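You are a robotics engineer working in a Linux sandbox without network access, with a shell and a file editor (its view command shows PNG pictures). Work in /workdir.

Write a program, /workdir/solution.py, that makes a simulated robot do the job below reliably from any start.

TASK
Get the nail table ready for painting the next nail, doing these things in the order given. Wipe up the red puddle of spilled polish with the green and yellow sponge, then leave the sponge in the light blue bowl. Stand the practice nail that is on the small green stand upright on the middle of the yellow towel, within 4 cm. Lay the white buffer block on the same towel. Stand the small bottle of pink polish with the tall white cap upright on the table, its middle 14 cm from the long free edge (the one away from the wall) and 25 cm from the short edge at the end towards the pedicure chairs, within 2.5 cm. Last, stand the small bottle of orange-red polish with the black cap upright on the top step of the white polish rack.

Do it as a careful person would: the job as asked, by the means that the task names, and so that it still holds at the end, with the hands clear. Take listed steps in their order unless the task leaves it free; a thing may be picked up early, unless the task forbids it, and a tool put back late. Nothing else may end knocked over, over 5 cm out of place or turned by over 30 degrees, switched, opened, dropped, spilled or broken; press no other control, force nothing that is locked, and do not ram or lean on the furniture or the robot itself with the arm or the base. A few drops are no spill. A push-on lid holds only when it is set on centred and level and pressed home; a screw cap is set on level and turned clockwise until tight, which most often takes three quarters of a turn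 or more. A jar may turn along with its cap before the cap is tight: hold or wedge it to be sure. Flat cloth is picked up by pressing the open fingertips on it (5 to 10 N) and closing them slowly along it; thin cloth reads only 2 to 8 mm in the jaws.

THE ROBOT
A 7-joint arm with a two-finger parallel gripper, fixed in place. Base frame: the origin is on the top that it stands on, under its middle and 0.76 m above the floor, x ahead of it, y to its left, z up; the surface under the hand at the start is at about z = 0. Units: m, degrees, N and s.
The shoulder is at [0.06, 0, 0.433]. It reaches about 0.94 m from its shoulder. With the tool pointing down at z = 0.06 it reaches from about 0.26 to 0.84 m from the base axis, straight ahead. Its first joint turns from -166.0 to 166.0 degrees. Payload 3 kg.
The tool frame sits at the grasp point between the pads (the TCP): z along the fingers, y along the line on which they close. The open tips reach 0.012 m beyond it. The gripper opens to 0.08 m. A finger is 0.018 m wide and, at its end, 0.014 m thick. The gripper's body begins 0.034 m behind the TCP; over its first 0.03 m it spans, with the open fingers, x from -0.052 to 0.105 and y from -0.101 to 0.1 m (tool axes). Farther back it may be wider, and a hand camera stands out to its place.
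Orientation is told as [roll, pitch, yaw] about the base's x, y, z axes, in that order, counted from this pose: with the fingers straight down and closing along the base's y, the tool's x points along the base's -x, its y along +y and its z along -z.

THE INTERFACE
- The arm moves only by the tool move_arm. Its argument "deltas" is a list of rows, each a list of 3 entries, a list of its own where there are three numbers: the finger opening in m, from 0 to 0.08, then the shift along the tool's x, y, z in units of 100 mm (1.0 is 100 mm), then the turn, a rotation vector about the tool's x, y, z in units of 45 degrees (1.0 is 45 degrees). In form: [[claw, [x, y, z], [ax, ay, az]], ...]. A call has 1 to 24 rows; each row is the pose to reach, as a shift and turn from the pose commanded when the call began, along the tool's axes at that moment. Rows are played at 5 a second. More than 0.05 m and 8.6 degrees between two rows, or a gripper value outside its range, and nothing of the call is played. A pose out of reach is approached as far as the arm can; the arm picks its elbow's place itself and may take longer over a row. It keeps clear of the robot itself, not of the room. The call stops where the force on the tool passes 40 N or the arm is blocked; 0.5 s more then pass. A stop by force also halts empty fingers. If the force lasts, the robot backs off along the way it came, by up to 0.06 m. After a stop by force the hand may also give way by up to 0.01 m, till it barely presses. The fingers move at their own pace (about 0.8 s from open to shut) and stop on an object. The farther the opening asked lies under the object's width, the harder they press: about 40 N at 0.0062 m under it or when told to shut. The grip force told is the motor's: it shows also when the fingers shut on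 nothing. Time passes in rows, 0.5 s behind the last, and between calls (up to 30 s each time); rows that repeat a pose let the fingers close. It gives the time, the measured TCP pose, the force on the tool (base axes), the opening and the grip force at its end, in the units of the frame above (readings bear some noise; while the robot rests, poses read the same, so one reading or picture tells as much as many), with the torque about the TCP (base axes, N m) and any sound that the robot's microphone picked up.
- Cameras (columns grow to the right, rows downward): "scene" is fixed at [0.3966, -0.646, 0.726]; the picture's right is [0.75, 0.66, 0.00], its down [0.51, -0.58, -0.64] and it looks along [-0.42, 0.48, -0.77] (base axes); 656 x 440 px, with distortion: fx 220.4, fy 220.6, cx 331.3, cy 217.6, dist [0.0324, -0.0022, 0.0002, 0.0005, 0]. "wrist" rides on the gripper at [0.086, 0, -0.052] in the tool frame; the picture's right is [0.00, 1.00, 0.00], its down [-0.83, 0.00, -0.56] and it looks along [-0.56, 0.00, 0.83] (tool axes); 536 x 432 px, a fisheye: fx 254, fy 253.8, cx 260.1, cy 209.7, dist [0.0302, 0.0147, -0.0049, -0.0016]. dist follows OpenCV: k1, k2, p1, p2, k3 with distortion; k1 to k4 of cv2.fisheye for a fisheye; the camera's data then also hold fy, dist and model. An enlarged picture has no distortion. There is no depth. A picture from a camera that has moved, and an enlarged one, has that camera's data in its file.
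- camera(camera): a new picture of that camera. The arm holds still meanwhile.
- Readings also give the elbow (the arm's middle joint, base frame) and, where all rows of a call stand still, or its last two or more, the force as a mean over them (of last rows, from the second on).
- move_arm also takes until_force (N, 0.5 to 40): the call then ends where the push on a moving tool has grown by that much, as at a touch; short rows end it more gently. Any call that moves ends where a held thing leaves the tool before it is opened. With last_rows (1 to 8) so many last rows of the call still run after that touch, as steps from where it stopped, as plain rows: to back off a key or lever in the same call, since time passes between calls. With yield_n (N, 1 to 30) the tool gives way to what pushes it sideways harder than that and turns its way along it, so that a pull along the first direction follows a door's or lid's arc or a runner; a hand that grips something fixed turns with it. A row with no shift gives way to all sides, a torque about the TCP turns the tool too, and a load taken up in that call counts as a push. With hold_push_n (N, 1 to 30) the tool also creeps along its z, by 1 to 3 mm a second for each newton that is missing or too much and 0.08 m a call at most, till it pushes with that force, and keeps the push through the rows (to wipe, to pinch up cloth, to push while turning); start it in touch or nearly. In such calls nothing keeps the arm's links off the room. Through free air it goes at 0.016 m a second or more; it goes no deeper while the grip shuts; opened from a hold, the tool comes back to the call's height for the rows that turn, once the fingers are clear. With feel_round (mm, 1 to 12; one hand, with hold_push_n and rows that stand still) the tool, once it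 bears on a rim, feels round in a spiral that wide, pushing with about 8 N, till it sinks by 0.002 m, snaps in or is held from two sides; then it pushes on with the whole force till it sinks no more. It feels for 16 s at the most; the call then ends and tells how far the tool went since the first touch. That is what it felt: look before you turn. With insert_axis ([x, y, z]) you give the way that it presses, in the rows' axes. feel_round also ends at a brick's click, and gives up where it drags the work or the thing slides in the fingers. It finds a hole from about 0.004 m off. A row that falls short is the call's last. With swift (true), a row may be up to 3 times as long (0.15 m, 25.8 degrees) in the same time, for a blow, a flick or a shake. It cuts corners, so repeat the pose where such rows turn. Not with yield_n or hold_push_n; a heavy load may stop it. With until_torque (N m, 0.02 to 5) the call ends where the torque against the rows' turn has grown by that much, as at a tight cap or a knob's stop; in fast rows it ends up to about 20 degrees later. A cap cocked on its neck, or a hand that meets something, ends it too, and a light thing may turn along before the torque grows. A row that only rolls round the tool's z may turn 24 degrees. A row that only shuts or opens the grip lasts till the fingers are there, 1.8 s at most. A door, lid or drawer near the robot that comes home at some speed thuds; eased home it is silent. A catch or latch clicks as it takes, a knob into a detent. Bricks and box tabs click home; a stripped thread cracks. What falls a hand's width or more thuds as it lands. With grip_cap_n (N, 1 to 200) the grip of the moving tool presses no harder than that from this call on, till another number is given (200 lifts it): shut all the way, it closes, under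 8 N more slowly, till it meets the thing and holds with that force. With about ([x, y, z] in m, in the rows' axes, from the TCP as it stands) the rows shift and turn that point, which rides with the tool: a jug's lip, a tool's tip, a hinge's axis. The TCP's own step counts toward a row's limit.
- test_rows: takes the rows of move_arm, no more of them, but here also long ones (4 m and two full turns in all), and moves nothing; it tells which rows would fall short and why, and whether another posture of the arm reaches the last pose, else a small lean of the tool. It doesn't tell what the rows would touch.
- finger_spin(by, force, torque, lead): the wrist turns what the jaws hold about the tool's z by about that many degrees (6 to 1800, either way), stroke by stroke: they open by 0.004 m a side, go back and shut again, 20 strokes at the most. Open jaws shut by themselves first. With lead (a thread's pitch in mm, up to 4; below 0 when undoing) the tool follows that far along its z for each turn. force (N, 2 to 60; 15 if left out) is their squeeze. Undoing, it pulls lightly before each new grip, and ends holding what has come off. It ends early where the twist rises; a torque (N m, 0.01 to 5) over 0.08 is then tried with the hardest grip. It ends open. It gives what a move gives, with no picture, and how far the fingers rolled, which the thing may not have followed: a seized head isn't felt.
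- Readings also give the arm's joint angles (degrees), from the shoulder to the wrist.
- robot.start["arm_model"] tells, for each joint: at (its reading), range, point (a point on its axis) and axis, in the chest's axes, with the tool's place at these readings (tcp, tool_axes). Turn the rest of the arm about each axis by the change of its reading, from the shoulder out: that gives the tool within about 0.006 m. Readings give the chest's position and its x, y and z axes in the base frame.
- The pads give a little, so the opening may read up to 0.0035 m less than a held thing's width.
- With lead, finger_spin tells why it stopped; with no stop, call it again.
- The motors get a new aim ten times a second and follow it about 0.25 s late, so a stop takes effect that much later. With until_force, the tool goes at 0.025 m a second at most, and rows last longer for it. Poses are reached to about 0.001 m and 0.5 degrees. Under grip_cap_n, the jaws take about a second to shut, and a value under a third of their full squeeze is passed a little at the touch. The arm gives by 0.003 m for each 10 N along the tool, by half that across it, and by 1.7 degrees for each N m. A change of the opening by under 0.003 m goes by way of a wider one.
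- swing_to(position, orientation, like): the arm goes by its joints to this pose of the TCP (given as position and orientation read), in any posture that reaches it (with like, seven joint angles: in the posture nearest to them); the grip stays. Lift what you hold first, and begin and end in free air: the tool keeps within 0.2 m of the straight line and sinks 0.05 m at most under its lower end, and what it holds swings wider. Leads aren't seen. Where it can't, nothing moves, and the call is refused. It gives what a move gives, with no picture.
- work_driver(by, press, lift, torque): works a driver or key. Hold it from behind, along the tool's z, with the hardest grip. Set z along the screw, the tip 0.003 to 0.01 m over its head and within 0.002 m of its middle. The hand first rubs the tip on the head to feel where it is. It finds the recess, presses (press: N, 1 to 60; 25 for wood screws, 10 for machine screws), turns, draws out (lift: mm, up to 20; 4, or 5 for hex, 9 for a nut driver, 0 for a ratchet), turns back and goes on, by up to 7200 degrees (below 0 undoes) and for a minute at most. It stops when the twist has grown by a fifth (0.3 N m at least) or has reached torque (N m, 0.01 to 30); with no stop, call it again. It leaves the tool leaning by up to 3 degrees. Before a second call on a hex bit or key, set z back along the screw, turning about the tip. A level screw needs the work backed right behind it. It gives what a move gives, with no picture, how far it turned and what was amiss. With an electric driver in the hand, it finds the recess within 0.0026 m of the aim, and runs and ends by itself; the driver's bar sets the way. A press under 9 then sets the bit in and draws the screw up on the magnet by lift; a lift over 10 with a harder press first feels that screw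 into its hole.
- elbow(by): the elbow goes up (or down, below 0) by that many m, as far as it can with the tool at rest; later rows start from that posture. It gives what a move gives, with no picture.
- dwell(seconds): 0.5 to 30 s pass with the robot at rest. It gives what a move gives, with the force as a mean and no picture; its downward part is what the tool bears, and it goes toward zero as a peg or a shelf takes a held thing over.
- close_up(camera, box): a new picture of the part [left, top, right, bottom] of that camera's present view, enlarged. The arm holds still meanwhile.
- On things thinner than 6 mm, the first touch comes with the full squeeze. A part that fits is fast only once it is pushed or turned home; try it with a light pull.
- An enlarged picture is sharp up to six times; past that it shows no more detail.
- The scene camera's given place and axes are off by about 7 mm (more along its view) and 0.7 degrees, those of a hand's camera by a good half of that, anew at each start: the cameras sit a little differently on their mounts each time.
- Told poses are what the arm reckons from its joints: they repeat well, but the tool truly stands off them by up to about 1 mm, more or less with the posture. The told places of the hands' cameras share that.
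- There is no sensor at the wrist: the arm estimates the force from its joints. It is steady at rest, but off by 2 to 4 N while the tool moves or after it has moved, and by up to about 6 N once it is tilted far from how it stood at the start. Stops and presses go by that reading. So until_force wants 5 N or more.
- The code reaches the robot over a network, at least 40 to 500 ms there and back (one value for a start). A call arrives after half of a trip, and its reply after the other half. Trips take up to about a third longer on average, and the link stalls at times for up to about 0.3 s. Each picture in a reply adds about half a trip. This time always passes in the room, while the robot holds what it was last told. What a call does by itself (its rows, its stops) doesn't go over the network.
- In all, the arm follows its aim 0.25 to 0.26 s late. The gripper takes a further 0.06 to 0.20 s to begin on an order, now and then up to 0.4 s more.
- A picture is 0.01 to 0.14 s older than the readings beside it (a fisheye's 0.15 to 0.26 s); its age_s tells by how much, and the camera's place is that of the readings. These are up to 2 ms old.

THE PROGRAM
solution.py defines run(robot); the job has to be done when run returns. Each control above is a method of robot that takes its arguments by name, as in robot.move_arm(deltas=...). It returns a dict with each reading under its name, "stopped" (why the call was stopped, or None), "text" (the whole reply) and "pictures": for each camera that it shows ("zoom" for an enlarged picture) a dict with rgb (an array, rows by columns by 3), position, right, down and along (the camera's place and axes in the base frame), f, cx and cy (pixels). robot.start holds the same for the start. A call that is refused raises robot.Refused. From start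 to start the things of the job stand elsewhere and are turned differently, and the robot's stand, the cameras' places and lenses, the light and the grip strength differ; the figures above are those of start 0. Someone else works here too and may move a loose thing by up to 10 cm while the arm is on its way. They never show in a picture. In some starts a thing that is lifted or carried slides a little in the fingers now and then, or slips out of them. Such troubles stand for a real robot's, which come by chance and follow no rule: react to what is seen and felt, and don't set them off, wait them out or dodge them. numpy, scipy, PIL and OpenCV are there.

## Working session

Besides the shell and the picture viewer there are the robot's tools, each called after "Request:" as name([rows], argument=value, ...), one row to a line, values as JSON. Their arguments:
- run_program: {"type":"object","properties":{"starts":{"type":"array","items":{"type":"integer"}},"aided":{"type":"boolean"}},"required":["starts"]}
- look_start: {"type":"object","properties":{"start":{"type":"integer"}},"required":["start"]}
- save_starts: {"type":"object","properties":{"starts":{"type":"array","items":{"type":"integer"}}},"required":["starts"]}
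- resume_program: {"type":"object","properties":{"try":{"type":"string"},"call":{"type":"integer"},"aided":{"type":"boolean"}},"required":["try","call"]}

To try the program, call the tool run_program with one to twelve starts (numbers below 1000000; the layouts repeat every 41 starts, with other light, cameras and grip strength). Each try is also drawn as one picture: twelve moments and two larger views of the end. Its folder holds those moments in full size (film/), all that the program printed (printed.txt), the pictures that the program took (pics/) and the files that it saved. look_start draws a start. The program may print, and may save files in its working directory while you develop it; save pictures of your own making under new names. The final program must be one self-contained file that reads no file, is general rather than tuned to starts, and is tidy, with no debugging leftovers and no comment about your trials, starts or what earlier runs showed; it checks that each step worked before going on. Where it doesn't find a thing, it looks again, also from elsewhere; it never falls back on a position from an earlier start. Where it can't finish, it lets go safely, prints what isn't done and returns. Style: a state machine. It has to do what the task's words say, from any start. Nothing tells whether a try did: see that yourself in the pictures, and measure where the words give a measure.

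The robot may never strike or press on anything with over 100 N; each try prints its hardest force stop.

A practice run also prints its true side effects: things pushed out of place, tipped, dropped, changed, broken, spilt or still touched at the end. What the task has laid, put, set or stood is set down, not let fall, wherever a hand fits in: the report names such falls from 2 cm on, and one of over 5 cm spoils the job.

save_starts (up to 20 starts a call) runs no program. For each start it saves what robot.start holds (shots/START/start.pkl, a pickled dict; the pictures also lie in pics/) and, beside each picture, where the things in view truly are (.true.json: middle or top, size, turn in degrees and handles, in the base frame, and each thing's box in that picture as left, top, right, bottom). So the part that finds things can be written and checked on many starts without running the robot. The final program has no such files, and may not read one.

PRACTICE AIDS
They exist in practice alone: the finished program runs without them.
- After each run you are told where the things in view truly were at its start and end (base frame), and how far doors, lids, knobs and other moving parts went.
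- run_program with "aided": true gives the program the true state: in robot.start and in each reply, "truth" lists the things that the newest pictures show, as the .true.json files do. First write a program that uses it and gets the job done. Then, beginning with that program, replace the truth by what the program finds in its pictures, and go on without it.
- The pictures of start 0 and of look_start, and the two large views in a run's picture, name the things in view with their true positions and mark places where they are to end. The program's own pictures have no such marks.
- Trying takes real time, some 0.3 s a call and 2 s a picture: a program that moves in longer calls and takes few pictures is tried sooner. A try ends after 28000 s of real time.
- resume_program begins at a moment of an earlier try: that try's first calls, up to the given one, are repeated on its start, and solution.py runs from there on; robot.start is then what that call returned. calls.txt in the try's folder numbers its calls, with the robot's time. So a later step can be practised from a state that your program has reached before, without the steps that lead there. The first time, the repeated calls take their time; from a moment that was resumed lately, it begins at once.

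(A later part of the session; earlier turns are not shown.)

```bash
cd /workdir; cat src/a_head.py src/d_arm.py src/e_plan.py
```

```text
"""Gets the nail table ready for painting the next nail.

The hand camera surveys the table, is calibrated on the paint spots of its top, and gives a height map of what
stands there. Things are found by fitting coloured models to the pictures. Grips, set-down poses and paths are
planned against the height map. A state machine (class Job) takes the steps in order and checks each of them.

Units are metres, newtons and radians unless a name or a comment says degrees.
"""
import itertools
import time
from dataclasses import dataclass
from enum import Enum, auto

import cv2
import numpy as np
from scipy import ndimage
from scipy.optimize import minimize
from scipy.spatial import cKDTree
from scipy.spatial.transform import Rotation

UP = np.array([0.0, 0.0, 1.0])
TOOL_DOWN = np.diag([-1.0, 1.0, -1.0])
OPEN = 0.08
YAWS = np.radians(np.arange(0, 360, 10))


class Trouble(Exception):
    """A step did not go as planned."""


# ---------------------------------------------------------------------------------------------------- geometry

def turn(axis, angle):
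    """The rotation by an angle, or one for each of many angles, about 'x', 'y' or 'z'."""
    return Rotation.from_rotvec(np.multiply.outer(angle, np.eye(3)['xyz'.index(axis)])).as_matrix()


def tool_axes(yaw, tilt):
    """The tool's axes, fingers down and closing level. A positive tilt raises the side with the camera."""
    return turn('z', yaw) @ turn('y', tilt) @ TOOL_DOWN


def unit(vector):
    return vector / np.linalg.norm(vector, axis=-1, keepdims=True)


def wrap(angle):
    return (angle + np.pi) % (2 * np.pi) - np.pi


@dataclass
class Pose:
    """A place and axes, or an array of them, in the base frame or in whatever frame they are relative to."""
    p: np.ndarray
    R: np.ndarray

    def __matmul__(self, other):
        return Pose(self.p + (self.R @ other.p[..., None])[..., 0], self.R @ other.R)

    def __getitem__(self, index):
        return Pose(self.p[index], self.R[index])

    def __len__(self):
        return len(self.p)

    def flat(self):
        return Pose(self.p.reshape(-1, 3), self.R.reshape(-1, 3, 3))

    def inverse(self):
        return Pose(-(self.p[..., None, :] @ self.R)[..., 0, :], self.R.swapaxes(-1, -2))

    def apply(self, points):
        return np.asarray(points) @ self.R.swapaxes(-1, -2) + (self.p if self.p.ndim == 1 else self.p[..., None, :])

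    def local(self, points):
        return (np.asarray(points) - self.p) @ self.R

    def shifted(self, shift):
        return Pose(self.p + shift, self.R)

    def distance_to(self, other):
        return np.linalg.norm(self.p - other.p, axis=-1)

    def angle_to(self, other):
        return np.arccos(np.clip(((self.R * other.R).sum((-1, -2)) - 1) / 2, -1, 1))

    @property
    def yaw(self):
        return np.arctan2(-self.R[..., 0, 1], self.R[..., 1, 1])

    @property
    def is_upright(self):
        return self.R[2, 2] > 0.9


def stack(poses):
    return Pose(np.vstack([pose.flat().p for pose in poses]), np.vstack([pose.flat().R for pose in poses]))


def level_pose(x, y, z=0.0, yaw=0.0):
    x, y, z, yaw = np.broadcast_arrays(x, y, z, yaw)
    return Pose(np.stack([x, y, z], -1).astype(float), turn('z', yaw))


def box_corners(low, high):
    return np.array(list(itertools.product(*zip(low, high))), float)


def box_surface(low, high, spacing):
    ticks = [np.linspace(a, b, int(np.ceil((b - a) / spacing)) + 1) for a, b in zip(low, high)]
    points = np.stack(np.meshgrid(*ticks), -1).reshape(-1, 3)
    return points[(np.isclose(points, low) | np.isclose(points, high)).any(1)]


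def box_distance(points, low, high):
    beyond = np.maximum(np.subtract(low, points), np.subtract(points, high))
    return np.linalg.norm(np.maximum(beyond, 0), axis=-1) + np.minimum(beyond.max(-1), 0)


def rings(*sections):
    """Points on a body of revolution with these (radius, height) sections."""
    angles = np.linspace(0, 2 * np.pi, 20, endpoint=False)
    return np.vstack([np.c_[r * np.cos(angles), r * np.sin(angles), np.full(20, z)] for r, z in sections])


def slab(length, width, bottom, top, corner=0.001):
    """Points on an upright box with rounded corners."""
    points = rings((corner, bottom), (corner, top))
    points[:, :2] += np.sign(points[:, :2] + 1e-9) * [length / 2 - corner, width / 2 - corner]
    return points


# ------------------------------------------------------------------------------------- shapes of robot and things

HAND_BOXES = (((-0.019, -0.101, -0.050), (0.019, 0.101, -0.034)),       # body, in the tool frame
              ((-0.026, -0.103, -0.080), (0.026, 0.103, -0.050)),
              ((-0.032, -0.103, -0.125), (0.032, 0.103, -0.080)),
              ((-0.053, -0.018, -0.085), (-0.026, 0.018, -0.046)),      # box on its back
              ((-0.036, -0.090, -0.155), (0.036, 0.0, -0.125)))         # handle on the wrist
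CAMERA_BOXES = (((0.074, -0.015, -0.085), (0.108, 0.015, -0.046)),
                ((0.030, -0.008, -0.095), (0.076, 0.008, -0.070)))
PLATE = ((-0.2, -0.125, 0.075), (0.14, 0.215, 0.1))                     # that the arm stands on, in the base frame
STAND_BOXES = (PLATE,
               ((-0.12, -0.088, 0.1), (0.115, 0.088, 0.5)),             # the arm's foot and the berth that it wants
               ((-0.12, -0.055, 0.1), (0.15, 0.055, 0.5)),
               ((-0.19, 0.125, 0.1), (-0.11, 0.205, 1.5)),              # the pole
               ((-0.1, -0.1, 0.0), (0.1, 0.1, 0.075)))                  # under the plate
BASE = Pose(np.zeros(3), np.eye(3))


def finger_boxes(gap):
    right = (((-0.009, gap / 2, -0.008), (0.009, gap / 2 + 0.014, 0.012)),
             ((-0.010, gap / 2 + 0.004, -0.018), (0.010, gap / 2 + 0.020, -0.008)),
             ((-0.011, gap / 2 + 0.004, -0.034), (0.011, gap / 2 + 0.027, -0.018)))
    return right + tuple(((a[0], -b[1], a[2]), (b[0], -a[1], b[2])) for a, b in right)


@dataclass(frozen=True, eq=False, repr=False)
class Thing:
    """A thing's shape in its own frame (z up from its foot): convex parts, each with its colour class or None."""
    name: str
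    main_colour: str
    parts: tuple
    is_round: bool = False
    fallen: 'Thing' = None              # how it looks on its side, if it can be stood up again

    @property
    def points(self):
        return np.vstack([points for _, points in self.parts])

    @property
    def size(self):
        return np.ptp(self.points, axis=0)

    @property
    def bulk(self):
        """Closely spaced points on its outside."""
        return self.points if self.is_round else box_surface(self.points.min(0), self.points.max(0), 0.016)


def polish_bottle(name, polish, cap):
    """A white cap's side mirrors the table's tint as long as it stands."""
    def parts(cap_side):
        return ((None, rings((BOTTLE_RADIUS, 0.0), (BOTTLE_RADIUS, 0.034))),
                (polish, rings((0.0145, 0.003), (0.0145, 0.026))),
                (cap_side, rings((0.0105, 0.040), (0.0105, 0.050), (0.0085, BOTTLE_HEIGHT))),
                (cap, rings((0.0085, BOTTLE_HEIGHT))))

    return Thing(name, polish, parts(None if cap == 'white' else cap), True, Thing(name, polish, parts(cap), True))


TABLE_DEPTH, TABLE_LENGTH = 0.75, 1.45
BOTTLE_RADIUS, BOTTLE_HEIGHT = 0.016, 0.076
TOP_STEP, TOWEL_TOP, BOWL_SEAT = 0.061, 0.005, 0.021                    # heights at which things come to rest
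RACK_BOXES = (((-0.090, -0.16, 0.0), (0.036, 0.16, 0.011)),             # from under the middle of its top step
              ((-0.090, -0.16, 0.0), (-0.086, 0.16, 0.018)),
              ((-0.029, -0.16, 0.0), (0.032, 0.16, 0.063)),
              ((0.032, -0.16, 0.0), (0.036, 0.16, 0.088)))
RACK = Thing('polish rack', 'white', tuple(('white', box_surface(low, high, 0.065)) for low, high in RACK_BOXES))
TOWEL = Thing('towel', 'yellow', (('yellow', box_surface((-0.142, -0.142, 0.0), (0.142, 0.142, 0.004), 0.03)),))
SPONGE = Thing('sponge', 'green', (('yellow', slab(0.092, 0.063, 0.0, 0.024, 0.008)),
                                   ('green', slab(0.092, 0.063, 0.024, 0.031, 0.008))))
BOWL = Thing('bowl', 'blue', (('blue', rings((0.035, 0.0), (0.057, 0.022), (0.069, 0.056))),), True)
NAIL = Thing('practice nail', 'green', (('green', rings((0.019, 0.0), (0.019, 0.004), (0.006, 0.009))),
                                        ('green', rings((0.0045, 0.009), (0.0045, 0.022))),
                                        ('red', slab(0.023, 0.014, 0.022, 0.025, 0.005))))
BUFFER = Thing('buffer block', 'white', ((None, slab(0.09, 0.025, 0.0, 0.025)),
                                         ('white', slab(0.09, 0.025, 0.022, 0.025))))
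PINK = polish_bottle('pink polish', 'pink', 'white')
CORAL = polish_bottle('orange-red polish', 'orange', 'black')


# ----------------------------------------------------------------------------------------------------- the arm

SHOULDER = np.array([0.06, 0.0])


def to_station(tools):
    """Tool poses as azimuth, radius and height from the first joint's axis, twist of the wrist, and tilt."""
    x, y = np.moveaxis(tools.p[..., :2] - SHOULDER, -1, 0)
    azimuth = np.arctan2(y, x)
    twist = wrap(azimuth - tools.yaw + np.pi / 4) - np.pi / 4
    return np.stack([azimuth, np.hypot(x, y), tools.p[..., 2], twist,
                     np.arctan2(tools.R[..., 2, 0], -tools.R[..., 2, 2])], -1)


def from_station(stations):
    azimuth, radius, height, twist, tilt = np.asarray(stations).T
    return Pose(np.stack([SHOULDER[0] + radius * np.cos(azimuth), SHOULDER[1] + radius * np.sin(azimuth), height], -1),
                tool_axes(azimuth - twist, tilt))


def straight(start, goal, step=0.005):
    """Poses on the straight way from one pose to another, the first left out."""
    count = 1 + int(max(start.distance_to(goal) / step, start.angle_to(goal) / 0.04))
    shares = np.arange(1, count + 1)[:, None] / count
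    spin = Rotation.from_matrix(start.R.T @ goal.R).as_rotvec()
    return Pose(start.p + shares * (goal.p - start.p), start.R @ Rotation.from_rotvec(shares * spin).as_matrix())


class Linkage:
    """The arm's kinematics, for many postures at once."""

    def __init__(self, start):
        model, chest = start['arm_model'], np.array(start['chest position'])
        self.at = np.radians(model['at'])
        self.low, self.high = np.radians(model['range']).T
        self.low[4], self.high[4] = -1.9, 1.9       # farther round, the wrist would be turned over
        self.points, self.axes = np.array(model['point']) + chest, unit(np.array(model['axis']))
        self.tool = Pose(np.array(model['tcp']) + chest, Rotation.from_matrix(model['tool_axes']).inv().as_matrix())

    def forward(self, angles):
        """The tool's poses, and a point on each joint's axis and the axis itself."""
        link, points, axes = stack([BASE] * len(angles)), [], []
        for point, axis, angle in zip(self.points, self.axes, (angles - self.at).T):
            points.append(link.p + link.R @ point)
            axes.append(link.R @ axis)
            spin = Rotation.from_rotvec(np.outer(angle, axis)).as_matrix()
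            link = link @ Pose(point - spin @ point, spin)
        return link @ self.tool, np.stack(points, 1), np.stack(axes, 1)

    def solve(self, tools):
        """Joint angles for these poses, elbow up and wrist not turned over, and whether each pose is reached."""
        angles, misses = self.descend(tools, 40.0)
        again = np.flatnonzero((misses > 0.002) | (abs(angles[:, 4]) > 1.3) | (abs(angles[:, 2]) > 0.3))
        if len(again):
            others, other_misses = self.descend(tools[again], -25.0)
            is_easier = self.strain(others) < self.strain(angles[again])
            better = (other_misses < 0.002) & ((misses[again] > 0.002) | is_easier)
            angles[again[better]], misses[again[better]] = others[better], other_misses[better]
        return angles, misses < 0.002

    def descend(self, tools, wrist_bend):
        """Damped least squares from a posture with this bend of the wrist, in degrees."""
        angles = np.tile(np.radians([0.0, 20, 0, 130, 0, wrist_bend, 0]), (len(tools), 1))
        angles[:, [0, 6]] = to_station(tools)[:, [0, 3]]
        angles, misses = angles.clip(self.low, self.high), np.ones(len(tools))
        for _ in range(30):
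            busy = misses > 0.0005
            if not busy.any():
                break
            now, points, axes = self.forward(angles[busy])
            error = np.c_[tools.p[busy] - now.p, 0.15 * np.cross(now.R, tools.R[busy], axis=1).sum(-1)]
            jacobian = np.dstack([np.cross(axes, now.p[:, None] - points), 0.3 * axes])
            slack = np.minimum(angles[busy] - self.low, self.high - angles[busy])
            weighted = jacobian * ((slack / 0.25).clip(0.01, 1) * [1, 1, 0.15, 1, 1, 1, 1])[..., None]
            gram = jacobian.swapaxes(1, 2) @ weighted + 1e-4 * np.eye(6)
            step = (weighted @ np.linalg.solve(gram, error[..., None]))[..., 0]
            step *= np.minimum(1, 0.35 / (abs(step).max(1, keepdims=True) + 1e-9))
            angles[busy] = (angles[busy] + step).clip(self.low, self.high)
            misses[busy] = np.linalg.norm(error, axis=1)
        return angles, misses

    def strain(self, angles):
        """Grows as a joint nears its stop, the arm its full stretch, and as elbow and wrist turn aside."""
        slack = np.minimum(angles - self.low, self.high - angles)
        stops = (np.clip(1 - slack / [0.3, 0.3, 0.3, 0.2, 0.3, 0.3, 0.4], 0, None) ** 2).sum(1)
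        stretch = np.clip(1.1 - angles[:, 3], 0, None) ** 2
        return 10 * stops + 25 * stretch + 2 * abs(angles[:, 2]) + 0.5 * angles[:, 4] ** 2


class Arm:
    """The robot's controls, in terms of poses."""

    def __init__(self, robot):
        self.robot = robot
        self.claw = OPEN
        self.read(robot.start)

    def read(self, reply):
        self.pose = Pose(np.array(reply['position'], float),
                         Rotation.from_euler('xyz', reply['orientation'], degrees=True).as_matrix() @ TOOL_DOWN)
        self.gap = reply['finger_gap']
        self.joints = np.radians(reply['joint angles'])
        self.stopped = reply.get('stopped')

    def rows(self, poses):
        shifts = self.pose.inverse() @ poses
        turns = Rotation.from_matrix(shifts.R).as_rotvec(degrees=True)
        return [[self.claw, (10 * shift).tolist(), (spin / 45).tolist()] for shift, spin in zip(shifts.p, turns)]

    def play(self, poses, **options):
        """Moves through poses, one to a row. Tells whether it got through without a stop."""
        for first in range(0, len(poses), 20):
            self.read(self.robot.move_arm(deltas=self.rows(poses[first:first + 20]), **options))
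            if self.stopped or self.pose.distance_to(poses[:first + 20][-1]) > 0.008:
                return False
        return True

    def follow(self, path, step=0.04, **options):
        """Moves along closely spaced poses, in rows no longer than the step."""
        kept, last = [], self.pose
        for index in range(len(path) - 1):
            if last.distance_to(path[index + 1]) > step or last.angle_to(path[index + 1]) > np.radians(7.5):
                kept.append(index)
                last = path[index]
        return self.play(path[kept + [len(path) - 1]], **options)

    def move_to(self, goal, step=0.03, **options):
        return self.follow(straight(self.pose, goal, min(step, 0.005)), step, **options)

    def set_fingers(self, opening, **options):
        self.claw = float(opening)
        self.play(stack([self.pose] * 2), **options)

    def swing(self, goal, angles):
        """Goes by the joints to a pose, in the posture of these angles. Tells whether it got there."""
        orientation = Rotation.from_matrix(goal.R @ TOOL_DOWN).as_euler('xyz', degrees=True)
        self.read(self.robot.swing_to(position=goal.p.tolist(), orientation=orientation.tolist(),
                                      like=np.degrees(angles).tolist()))
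        return not self.stopped and self.pose.distance_to(goal) < 0.015

    def picture(self):
        time.sleep(0.25)        # a picture is up to this much older than the call
        return self.robot.camera(camera='wrist')['pictures']['wrist']


# ---------------------------------------------------------------------------------------------------- planning

HAND_POINTS = np.vstack([box_surface(low, high, 0.015) for low, high in HAND_BOXES + CAMERA_BOXES])
WRIST_POINTS = rings(*[(0.046, z) for z in np.arange(-0.15, -0.29, -0.04)])
WRIST_ORBIT = rings((0.088, -0.207))        # where the wrist's middle may come to lie when the wrist is straight
NO_POINTS = np.zeros((0, 3))
HOVER = 0.08            # how far before a grip or a set-down the hand stops to look
BLOCKED = 1000.0        # the cost of a pose that would touch something or is out of reach


def hand_points(gap):
    return np.vstack([box_surface(low, high, 0.01) for low, high in finger_boxes(gap)] + [HAND_POINTS, WRIST_POINTS])


def meets_table(tools, gap):
    def lowest(boxes):
        return tools.apply(np.vstack([box_corners(*box) for box in boxes]))[..., 2].min(-1)

    return (lowest(HAND_BOXES + CAMERA_BOXES) < 0.008) | (lowest(finger_boxes(gap)) < 0.0005)


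def backed_off(tools, distance):
    """The poses from which the hand comes to these: back along a line halfway between its own axis and plumb."""
    return tools.shifted(distance * unit(UP - tools.R[..., 2]))


def crowding(clearance, wanted=0.025):
    return (np.clip(1 - clearance / wanted, 0, None) * 3) ** 2


def hops(a, b):
    """How many swings the way from one station to another is worth."""
    return abs((b - a) / [min(0.9, 0.35 / max(a[1], b[1])), 0.22, 0.22, 1.3, 0.7]).max()


class Room:
    """How far points are from the wall, the robot's stand and what stands on the table, up to 0.08 m."""
    REACH, LEVELS = 20, 150

    def __init__(self, chart):
        self.chart = chart
        levels = chart.CELL * np.arange(self.LEVELS)[:, None, None]
        fixed = (TABLE_DEPTH - chart.table.local(chart.points)[..., 0]).clip(0).astype(np.float32) ** 2
        for low, high in STAND_BOXES:
            level_part = box_distance(chart.points[..., :2], low[:2], high[:2]).clip(0) ** 2
            plumb_part = np.maximum(low[2] - levels, levels - high[2]).clip(0) ** 2
            fixed = np.minimum(fixed, level_part.astype(np.float32) + plumb_part.astype(np.float32))
        self.fixed = np.minimum(fixed / chart.CELL ** 2, self.REACH ** 2).astype(np.uint16)
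        self.squares = self.fixed

    def furnish(self, heights):
        self.squares = self.fixed.copy()
        rises = np.arange(self.REACH, dtype=np.uint16)[:, None, None] ** 2
        for level in range(1, 1 + round(heights.max() / self.chart.CELL)):
            free = (heights < (level - 0.5) * self.chart.CELL).astype(np.uint8)
            level_part = (cv2.distanceTransform(free, cv2.DIST_L2, 5).clip(0, self.REACH) ** 2).astype(np.uint16)
            above = self.squares[level:level + self.REACH]
            np.minimum(above, level_part + rises[:len(above)], out=above)
        np.minimum(self.squares[0], self.squares[1], out=self.squares[0])

    def distance(self, points):
        """For points in the chart's frame."""
        x, y, z = np.moveaxis(np.rint(points / self.chart.CELL).astype(np.int32), -1, 0)
        return self.squares.take(np.ravel_multi_index((z, x, y), self.squares.shape, mode='clip'))

    def clearance_at(self, points):
        """For each row of points in the base frame, their least distance."""
        return np.sqrt(self.distance(self.chart.frame.local(points)).min(-1)) * self.chart.CELL

    def clearance(self, poses, points):
        """For each pose, the least distance of these points of its frame."""
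        poses = self.chart.frame.inverse() @ poses
        squares = [self.distance(poses[first:first + 200].apply(points)).min(1, initial=self.REACH ** 2)
                   for first in range(0, len(poses), 200)]
        return np.sqrt(np.concatenate(squares + [[]])) * self.chart.CELL


@dataclass
class Site:
    """The poses that a thing may have where the hand works on it, and what takes up room there."""
    stances: Pose
    gap: float
    load: np.ndarray                    # the thing's points that have to stay clear, in its own frame
    sweep: tuple = ()                   # shifts of the thing, in its own frame, that belong to the work
    preference: np.ndarray = 0.0        # a cost for each stance
    skew: float = 0.0                   # by which the closing fingers turn the thing

    def tools(self, grips):
        return self.stances[:, None] @ Pose(grips.p, turn('z', self.skew) @ grips.R)


class Planner:
    def __init__(self, linkage, room):
        self.linkage, self.room = linkage, room
        self.shunned = []           # tool poses that the hand failed to get to

    def forearm_clearance(self, angles):
        _, points, axes = self.linkage.forward(angles)
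        elbow, wrist, across = points[:, 3], points[:, 5], axes[:, 5]
        middles = [wrist + share * (elbow - wrist) + side * across for share in (0, 0.2, 0.4) for side in (-0.06, 0.06)]
        return self.room.clearance_at(np.stack(middles, 1)) - 0.055

    def posture_cost(self, tools):
        angles, reached = self.linkage.solve(tools)
        clearance = self.forearm_clearance(angles)
        straightness = np.clip(1 - abs(angles[:, 5]) / 0.45, 0, 1)
        orbit = self.room.clearance(tools, WRIST_ORBIT) - 0.055
        return (self.linkage.strain(angles) + crowding(clearance) + straightness * (1 + crowding(orbit))
                + BLOCKED * (~reached | (clearance < 0.004)))

    def site_costs(self, site, grips, now):
        """The cost of each stance (rows) with each grip (columns); grips are tool poses in the thing's frame."""
        tools, stances = site.tools(grips).flat(), (site.tools(grips) @ grips.inverse()).flat()
        hand = hand_points(site.gap)
        cost = 0.3 * abs(to_station(tools)[:, 3] - to_station(now)[3])
        cost += BLOCKED * meets_table(tools, site.gap)
        for pose in self.shunned:
            cost += 60 * ((tools.distance_to(pose) < HOVER + 0.01) & (tools.angle_to(pose) < 0.3))
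        shifts = [backed_off(tools, distance).p - tools.p for distance in (0.0, 0.02, 0.045, HOVER)]
        hand_room, load_room = np.ones((2, len(tools)))
        for shift in shifts + [stances.R @ np.array(stroke) for stroke in site.sweep]:
            free = (cost < BLOCKED) & (hand_room > 0.003)
            hand_room[free] = np.minimum(hand_room[free], self.room.clearance(tools.shifted(shift)[free], hand))
            load = self.room.clearance(stances.shifted(shift)[free], site.load)
            load_room[free] = np.minimum(load_room[free], load)
            cost[free] += 20 * (load < 0.003)
        cost += crowding(hand_room) + BLOCKED * (hand_room < 0.003) + 0.5 * crowding(load_room, 0.015)
        for poses in (tools, backed_off(tools, HOVER)):
            free = cost < BLOCKED
            if free.any():
                cost[free] += 0.5 * self.posture_cost(poses[free]) ** 1.2
        return cost.reshape(-1, len(grips)) + np.reshape(site.preference, (-1, 1))

    def path(self, start, angles, goal, points, loaded):
        """The pairs of pose and posture through which the arm swings to a goal; none if no way is free.

        It goes up, round the first joint and down, as low as is safe if it is loaded. What is checked against the
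        room is the way that these points of the tool's frame take as the joints turn evenly from stop to stop.
        """
        ends, routes = to_station(stack([start, goal])), []
        for cruise, (near, far) in itertools.product((0.0, 0.13, 0.16, 0.19, 0.23, 0.28, 0.34),
                                                     ((0.0, 1.0), (0.3, 0.58), (0.35, 0.4))):
            raised = np.maximum(ends, [-np.inf, near, cruise, -np.inf, -np.inf])
            drawn_in = np.minimum(raised, [np.inf, far, np.inf, np.inf, np.inf])
            stops = [ends[0]]
            for corner in raised[0], drawn_in[0], drawn_in[1], raised[1]:
                if min(hops(stops[-1], corner), hops(corner, ends[1])) > 0.08:
                    stops += list(np.linspace(stops[-1], corner, 2 + int(hops(stops[-1], corner)))[1:])
            stops += list(np.linspace(stops[-1], ends[1], 2 + int(hops(stops[-1], ends[1])))[1:])
            if not any(np.array_equal(stops[1:], route) for route in routes):
                routes.append(np.array(stops[1:]))
        postures, reached = self.linkage.solve(from_station(np.vstack(routes)))
        postures[~reached], options = np.nan, []
        for route, stops in zip(routes, np.split(postures, np.cumsum([len(route) for route in routes]))):
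            if np.isfinite(stops).all():
                options.append((self.way_cost(np.vstack([angles, stops]), points, loaded), route, stops))
        cost, route, stops = min(options, key=lambda option: option[0], default=(BLOCKED, None, None))
        return list(zip(from_station(route), stops)) if cost < BLOCKED else []

    def way_cost(self, stops, points, loaded):
        angles = np.vstack([np.linspace(a, b, 2 + int(abs((b - a) / [1, 1, 1.5, 1.5, 3, 3, 4]).max() / 0.02))
                            for a, b in zip(stops, stops[1:])])
        tools = self.linkage.forward(angles)[0]
        over_table = tools.p[:, 2] + (tools.R[:, 2] @ points.T).min(1) - 0.02
        clearance = np.minimum.reduce([self.room.clearance(tools, points), self.forearm_clearance(angles) + 0.015,
                                       over_table])
        if clearance.min() < min(0.01, clearance[0], clearance[-1]):
            return BLOCKED
        return min(0.3 * crowding(clearance, 0.04).sum() + 0.02 * len(angles) + 0.5 * len(stops)
                   + 15 * loaded * tools.p[:, 2].mean(), BLOCKED - 1)
```

```bash
cd /workdir; cat src/f_scene.py; sed -n 1,290p src/g_job.py
```

```text
# ------------------------------------------------------------------------------------------------ what is known

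THINGS = (TOWEL, RACK, BOWL, SPONGE, NAIL, BUFFER, PINK, CORAL)
FOUND = 0.55            # the least agreement of the views for a thing to count as found
SURE = 0.7              # the same where something else was mapped


class Scene:
    """What is known of the table and of the things on it."""

    def __init__(self, table):
        self.table = table
        self.chart = Chart(table)
        self.room = Room(self.chart)
        self.clutter = self.chart.on_table * np.float32(Chart.TALLEST)
        self.is_mapped = False
        self.poses = {}
        self.puddle = None
        self.slot = None

    def is_in(self, thing, point):
        """Whether a point lies over or under one of the known things."""
        if thing not in self.poses:
            return False
        place, corners = self.poses[thing].local(point)[:2], thing.points[:, :2]
        return np.hypot(*place) < 0.05 if thing is BOWL else box_distance(place, corners.min(0), corners.max(0)) < 0

    def at_rest(self, pose):
        """The upright pose on whatever lies under this one."""
        if self.is_in(RACK, pose.p) and self.poses[RACK].local(pose.p)[0] > -0.03:
            height = TOP_STEP
        else:
            height = BOWL_SEAT if self.is_in(BOWL, pose.p) else TOWEL_TOP if self.is_in(TOWEL, pose.p) else 0.0
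        return level_pose(*pose.p[:2], height, pose.yaw)

    def locate(self, thing, views, near=None, radius=0.14, may_have_fallen=False):
        """Looks for a thing, all over the table or round a pose, and keeps its pose. Tells whether it is found."""
        def is_possible(pose):
            if not is_on_table(self.table, pose.p) or near is not None and pose.distance_to(near) > radius:
                return False
            return pose.R[:, 0] @ self.table.R[:, 0] > 0 if thing is RACK else not self.is_in(RACK, pose.p)

        candidates = [] if near is None else [near]
        if near is None or near.is_upright:
            seen = [guess for view in views for guess in guesses(thing, view) if is_possible(guess)]
            candidates += seen if thing in (TOWEL, RACK, BOWL) else map(self.at_rest, seen)
        pose, score = find(thing, views, candidates, may_have_fallen)
        if score < FOUND or self.is_mapped and score < SURE and self.clutter[self.chart.cells(pose.p)] > 0:
            return False
        if near is not None and near.is_upright and pose.is_upright and thing is not RACK:
            symmetry = 360 if thing.is_round else 4 if thing is TOWEL else 2
            pose = level_pose(*pose.p, near.yaw + wrap(symmetry * (pose.yaw - near.yaw)) / symmetry)
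        self.poses[thing] = pose
        if self.is_mapped and thing is not TOWEL:
            self.clutter[self.chart.footprint(pose.apply(thing.points))] = 0
        return True

    def notice_moves(self, view, but):
        """Looks again for the things at whose places this view shows bare table."""
        for thing, pose in list(self.poses.items()):
            if thing not in (but, TOWEL, RACK) and view.sample(view.valid, pose.apply(thing.points)).all():
                if Outline(view, thing, pose).see_through(pose) > 0.5:
                    self.locate(thing, [view], pose)

    def map_clutter(self, views):
        """Maps what stands on the table besides the known things."""
        chart = self.chart
        towel = chart.footprint(self.poses[TOWEL].apply(TOWEL.points), 0.024)
        self.clutter = chart.carve(views, towel | chart.grown(self.puddle, 0.012))
        fringe = np.zeros(chart.shape, bool)
        for thing, pose in self.poses.items():
            points = pose.apply(thing.points)
            self.clutter[chart.footprint(points, 0.024 if thing is TOWEL else 0.008)] = 0
            fringe |= chart.footprint(points, 0.06 if thing in (BOWL, RACK) else 0.028)
        labels, _ = ndimage.label(self.clutter > 0)
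        self.clutter[~np.isin(labels, labels[~fringe])] = 0
        self.is_mapped = True

    def solids(self, thing):
        """The convex bodies that a known thing takes up, as points in its own frame."""
        if thing is BOWL:
            rim = rings((0.062, 0.056), (0.072, 0.056)).reshape(2, -1, 3)
            return [rim[:, [index - 1, index]].reshape(-1, 3) for index in range(rim.shape[1])]
        solids = [points for _, points in thing.parts]
        if thing is RACK:
            top = TOP_STEP + BOTTLE_HEIGHT
            solids.append(box_corners((-0.078, -0.15, 0.0), (-0.046, 0.15, 0.012 + BOTTLE_HEIGHT)))
            solids += [box_corners((-0.014, low, 0.0), (0.016, high, top))
                       for low, high in ((-0.16, self.slot[0] - 0.006), (self.slot[1] + 0.006, 0.16)) if high > low]
        return solids

    def furnish(self, without=None, trim=0.0):
        """Makes the room hold the known things, but for one, and the clutter, whose heights err on the tall side."""
        heights = np.maximum(self.clutter - np.float32(trim), self.clutter.clip(None, 0.03))
        for thing, pose in self.poses.items():
            if thing not in (without, TOWEL):
                for points in map(pose.apply, self.solids(thing)):
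                    np.maximum(heights, self.chart.footprint(points) * np.float32(points[:, 2].max()), out=heights)
        self.room.furnish(heights)


# ----------------------------------------------------------------------------------------------------- the job

PINK_PLACE = (0.14, -0.25, 0.0)         # in the table's frame
STROKE = 0.035                          # of the sponge, to each side
REGRIP = 45.0                           # the cost of setting a thing down on the way to take it anew
DRAG = 12.0                             # the cost of sliding a flat thing into the open first
SETBACKS = 8                            # allowed for each chore
MOST_STEPS = 120

# Where the hand looks from: x, y and z in the table's frame, and yaw to it and tilt in degrees.
LOOKOUTS = ((0.38, -1.02, 0.36, -90, 5), (0.42, -1.18, 0.33, 30, 5), (0.47, -0.98, 0.33, 90, 0),
            (0.50, -0.75, 0.31, 180, 0), (0.30, -0.42, 0.40, 90, 12), (0.26, -0.26, 0.33, 20, 0),
            (0.50, -0.52, 0.31, -40, 0), (0.56, -0.72, 0.27, 0, 8))


@dataclass(frozen=True)
class Chore:
    """A thing to be moved, and how it is held."""
    thing: Thing
    words: str
    base: Thing                         # what it goes on or in, or None for the table
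    size: tuple                         # length and width of the part between the fingers
    gaps: tuple                         # least and most that the fingers read when they hold it
    force: float
    height: float                       # of the grip above its foot
    offsets: tuple = (0.0,)             # of the grip along the thing
    skews: tuple = (0,)                 # by which the closing fingers may turn it, in degrees

    def grips(self):
        """The tool's possible poses in the thing's frame, and a cost for each."""
        offset, tilt = (grid.ravel() for grid in np.meshgrid(self.offsets, np.radians(range(-50, 61, 10))))
        height = np.maximum(self.height, 0.0015 + 0.012 * np.cos(tilt) + 0.009 * abs(np.sin(tilt)))
        grips = Pose(np.c_[offset, 0 * offset, height], tool_axes(0.0, tilt))
        room = box_distance(grips.apply(HAND_POINTS), self.thing.points.min(0), self.thing.points.max(0)).min(1)
        usable = (room > 0.004) & ~meets_table(grips, OPEN)
        return grips[usable], ((tilt / 0.35) ** 2 + (offset / 0.015) ** 2)[usable]

    def presses(self):
        """The same for the shut fingertips pressed on its top."""
        offset, yaw, tilt = (grid.ravel() for grid in np.meshgrid([-0.03, -0.015, 0.0, 0.015, 0.03], YAWS[::2],
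                                                                  np.radians([-20, 0, 15, 30])))
        height = self.thing.size[2] + 0.012 * np.cos(tilt) + 0.009 * abs(np.sin(tilt))
        presses = Pose(np.c_[offset, 0 * offset, height], tool_axes(yaw, tilt))
        return presses, (tilt / 0.3) ** 2 + (offset / 0.012) ** 2

    def opening(self, skew=0.0, play=0.02):
        length, width = self.size
        sine, cosine = abs(np.sin(skew)), np.cos(skew)
        return min(OPEN, play + min((width + 0.018 * sine) / cosine, length * sine + width * cosine))


CHORES = (Chore(SPONGE, 'leave the sponge in the bowl', BOWL, (0.092, 0.06), (0.028, 0.064), 10, 0.025,
                (-0.02, -0.01, 0.0, 0.01, 0.02)),
          Chore(NAIL, 'stand the practice nail on the middle of the towel', TOWEL, (0.023, 0.016), (0.008, 0.03), 15,
                0.024, skews=(0, 20, -20, 40, -40, 60, -60, 75, -75, 90)),
          Chore(BUFFER, 'lay the buffer block on the towel', TOWEL, (0.09, 0.025), (0.02, 0.029), 20, 0.016,
                (-0.03, -0.015, 0.0, 0.015, 0.03), (0, 20, -20, 35, -35)),
          Chore(PINK, 'stand the pink polish at its place', None, (0.022, 0.022), (0.014, 0.025), 20, 0.058),
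          Chore(CORAL, "stand the orange-red polish on the rack's top step", RACK, (0.022, 0.022), (0.014, 0.025), 20,
                0.058))


@dataclass
class Approach:
    """A way to take a thing, or to slide it by a shift."""
    cost: float
    goal: Pose
    opening: float
    hold: Pose = None                   # the tool's pose in the thing's frame
    must_regrip: bool = False
    shift: np.ndarray = None


class State(Enum):
    """Each state but the last is a method of Job, which gives the next state."""
    SURVEY = auto()
    SEARCH = auto()
    REACH = auto()
    DRAG = auto()
    GRIP = auto()
    PUT_ASIDE = auto()
    WIPE = auto()
    CHECK_WIPE = auto()
    CARRY = auto()
    SET_DOWN = auto()
    CHECK_PLACE = auto()
    REVIEW = auto()
    RECOVER = auto()
    GIVE_UP = auto()
    WITHDRAW = auto()
    DONE = auto()


class Job:
    def __init__(self, robot):
        self.robot, self.arm, self.linkage = robot, Arm(robot), Linkage(robot.start)
        picture = robot.start['pictures']['wrist']
        self.lens = Lens(picture)
        self.eye = self.arm.pose.local(picture['position'])
        self.scene = self.planner = None
        self.chores = list(CHORES)          # still to do
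        self.spill = None                   # the chart's cells that are still red
        self.wipes = 0
        self.held = None                    # the tool's pose in the frame of the thing that it holds
        self.approach = None
        self.goal, self.opening = None, OPEN    # where the hand is to go down to, and how wide it is open there
        self.setbacks = self.drags = 0

    @property
    def chore(self):
        return self.chores[0]

    @property
    def must_wipe(self):
        return self.spill is None or self.spill.any()

    def run(self):
        state = State.SURVEY
        for step in itertools.count():
            if state is State.DONE:
                break
            if step == MOST_STEPS:
                state = State.GIVE_UP
            try:
                state = getattr(self, state.name.lower())()
            except (Trouble, self.robot.Refused) as trouble:
                print(f'{state.name}: {trouble}')
                self.setbacks += 1
                if state in (State.GIVE_UP, State.WITHDRAW):
                    state = State.DONE
                else:
                    state = State.RECOVER if self.setbacks <= SETBACKS else State.GIVE_UP
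        undone = ['wipe up the puddle'] * bool(self.must_wipe) + [chore.words for chore in self.chores]
        print('Not done: ' + '; '.join(undone) + '.' if undone else 'The table is ready.')

    # ---- looking and moving

    def look(self):
        tool = self.arm.pose
        screens = [(tool, box) for box in finger_boxes(self.arm.gap) + HAND_BOXES[:3]]
        screens += [(BASE, box) for box in STAND_BOXES]
        if self.held is not None:
            points = self.chore.thing.points
            screens.append((tool @ self.held.inverse(), (points.min(0) - 0.003, points.max(0) + 0.003)))
        return View(self.arm.picture(), self.lens, screens)

    def is_holding(self):
        return self.arm.claw == 0 and within(self.arm.gap, *self.chore.gaps)

    def check_hold(self):
        if self.held is not None and not self.is_holding():
            raise Trouble(f'the {self.chore.thing.name} has left the fingers')

    def shun(self, goal, why):
        """Gives up a way of the hand, and makes later plans keep off its goal."""
        self.planner.shunned.append(goal)
        raise Trouble(why)

    def travel(self, goal):
        arm, points = self.arm, hand_points(self.arm.gap)
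        if self.held is not None:
            points = np.vstack([points, self.held.local(self.chore.thing.bulk)])
        self.scene.furnish(None if self.held is None else self.chore.thing)
        stops = self.planner.path(arm.pose, arm.joints, goal, points, self.held is not None)
        if not stops:
            self.shun(goal, 'there is no free way')
        for pose, angles in stops:
            arrived = arm.swing(pose, angles)
            self.check_hold()
            if not arrived:
                self.shun(goal, f'the hand did not get there ({arm.stopped})')

    def back_off(self, distance=HOVER):
        self.arm.move_to(backed_off(self.arm.pose, distance), 0.02)

    def choose(self, site, grips, grip_costs=0.0):
        """The best stance at a site, and the grip that goes with it."""
        costs = self.planner.site_costs(site, grips, self.arm.pose) + grip_costs
        stance, grip = np.unravel_index(costs.argmin(), costs.shape)
        if costs[stance, grip] >= BLOCKED:
            raise Trouble('the hand has no room there, or cannot reach it')
        return site.stances[stance], grips[grip]

    def bring_to(self, site):
        """Brings the held thing over the best of a site's stances, which it gives."""
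        self.scene.furnish(self.chore.thing)
        stance, _ = self.choose(site, self.held[None])
        self.goal, self.opening = stance @ self.held, site.gap
        self.travel(backed_off(self.goal, HOVER))
        return stance

    def look_at(self, point, others=(), distance=0.28):
        """Takes a view of a point from where nothing hides it, away from the other views."""
        axes = tool_axes(0.0, np.radians([-20, 0, 20, 40]))
        aim = unit(np.array([-0.3 if self.held is None else -0.05, 0.0, 1.0]))
        grips = Pose(-axes @ (self.eye + distance * aim), axes)
        stances = level_pose(*point, YAWS[::2])
        self.scene.furnish(None if self.held is None else self.chore.thing)
        eyes = (stances[:, None] @ grips).apply(self.eye[None])
        sight_lines = point + np.linspace(0.35, 0.6, 8)[:, None] * (eyes - point)
        costs = 20.0 * (self.scene.room.clearance_at(sight_lines) < 0.008)
        for view in others:
            costs += 15 * np.exp(-np.linalg.norm(eyes[..., 0, :] - view.camera.p, axis=-1) / 0.1)
        stance, grip = self.choose(Site(stances, self.arm.gap, NO_POINTS), grips, costs + [1, 0, 0.5, 2])
        self.travel(stance @ grip)
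        return self.look()

    def look_all_round(self):
        """Takes a view from each lookout, drawn into the arm's easy reach."""
        views = []
        for x, y, z, yaw, tilt in LOOKOUTS:
            tool = self.scene.table @ Pose(np.array([x, y, z]), tool_axes(np.radians(yaw), np.radians(tilt)))
            self.travel(from_station(to_station(tool).clip([-2, 0.33, 0, -3.3, -1], [2, 0.62, 1, 1.7, 1])))
            views.append(self.look())
        return views

    def look_for(self, thing, radius, distance=0.28):
        """Takes views from two or more sides till a thing is found near its last place. Tells whether it is."""
        last, views = self.scene.poses[thing], []
        last = last if last.is_upright else self.scene.at_rest(last)
        for _ in range(4):
            views.append(self.look_at(last.p, views, distance))
            if len(views) > 1 and self.scene.locate(thing, views, last, radius, may_have_fallen=True):
                return True
        return False

    def touch_down(self):
        """Lowers the hand to the goal, and on till it or what it holds is felt to rest."""
        arm, goal = self.arm, self.goal
        arm.move_to(backed_off(goal, 0.03), 0.02)
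        self.check_hold()
        way = stack([straight(arm.pose, goal.shifted(0.012 * UP)),
                     straight(goal.shifted(0.012 * UP), goal.shifted(-0.012 * UP), 0.002)])
        arm.follow(way, 0.004, until_force=5)
        self.check_hold()
        if arm.pose.p[2] > goal.p[2] + 0.003:
            arm.move_to(goal.shifted(-0.012 * UP), 0.003, until_force=5)
            self.check_hold()
        if arm.pose.p[2] > goal.p[2] + (0.022 if arm.stopped else 0.003):
            self.shun(goal, f'the hand did not get down ({arm.stopped})')

    def let_go(self):
        thing = self.chore.thing
        if thing is SPONGE:
            self.arm.move_to(self.arm.pose.shifted(0.006 * UP))     # lets it spring back
        self.scene.poses[thing] = self.scene.at_rest(self.arm.pose @ self.held.inverse())
        self.arm.set_fingers(self.opening)
        self.held = None
        self.back_off()

    # ---- where things go

    def wipe_site(self):
        cells = self.scene.chart.points[self.spill]
        stances = level_pose(*(cells.min(0) + cells.max(0)) / 2, YAWS)
        breadth = np.ptp(stances.inverse().apply(cells)[..., 1], axis=1)
        sweep = list(itertools.product((-STROKE, STROKE), (-0.014, 0.014), (0.0,)))
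        return Site(stances, 0.05, SPONGE.bulk, sweep, 100 * breadth)

    def place_site(self):
        chore, poses = self.chore, self.scene.poses
        gap, load = min(chore.gaps[1] + 0.012, 0.072), chore.thing.bulk
        if chore.thing is SPONGE:
            return Site(poses[BOWL] @ level_pose(0, 0, BOWL_SEAT, YAWS), gap, NO_POINTS)
        if chore.thing is NAIL:
            short, yaw = (grid.ravel() for grid in np.meshgrid([0.0, 0.012, 0.022, 0.03], YAWS))
            spots = poses[TOWEL].p[:2] + short[:, None] * unit(SHOULDER - poses[TOWEL].p[:2])
            return Site(level_pose(*spots.T, TOWEL_TOP, yaw), gap, load, preference=(short / 0.01) ** 2)
        if chore.thing is BUFFER:
            x, y, yaw = (grid.ravel() for grid in np.meshgrid(*[[-0.07, 0.0, 0.07]] * 2, YAWS[::3]))
            stances = level_pose(x, y, TOWEL_TOP, yaw)[np.hypot(x, y) > 0]
            return Site(poses[TOWEL] @ stances, gap, load,
                        preference=60 * abs(stances.apply(load)[..., :2]).max((1, 2)).clip(0.09))
        if chore.thing is PINK:
            return Site(self.scene.table @ level_pose(*PINK_PLACE, YAWS), gap, load)
        along = np.mean(self.scene.slot)
        return Site(poses[RACK] @ level_pose(0, along, TOP_STEP, YAWS), gap, load[load[:, 2] > 0.02])

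    def spare_site(self):
        """Bare places on the table with room all round, near the hand."""
        scene, chart = self.scene, self.scene.chart
        scene.furnish(self.chore.thing)
        covered = chart.footprint(scene.poses[TOWEL].apply(TOWEL.points), 0.06) | chart.grown(self.spill, 0.07)
        spots = chart.points[::6, ::6][~covered[::6, ::6]]
        radius = np.linalg.norm(spots[:, :2] - SHOULDER, axis=1)
        spots = spots[is_on_table(scene.table, spots, 0.08) & within(radius, 0.28, 0.7)]
        costs = (2 * crowding(scene.room.clearance_at(spots[:, None] + [[0, 0, 0], [0, 0, 0.08]]), 0.08)
                 + 15 * np.linalg.norm(spots - self.arm.pose.p, axis=1))
```

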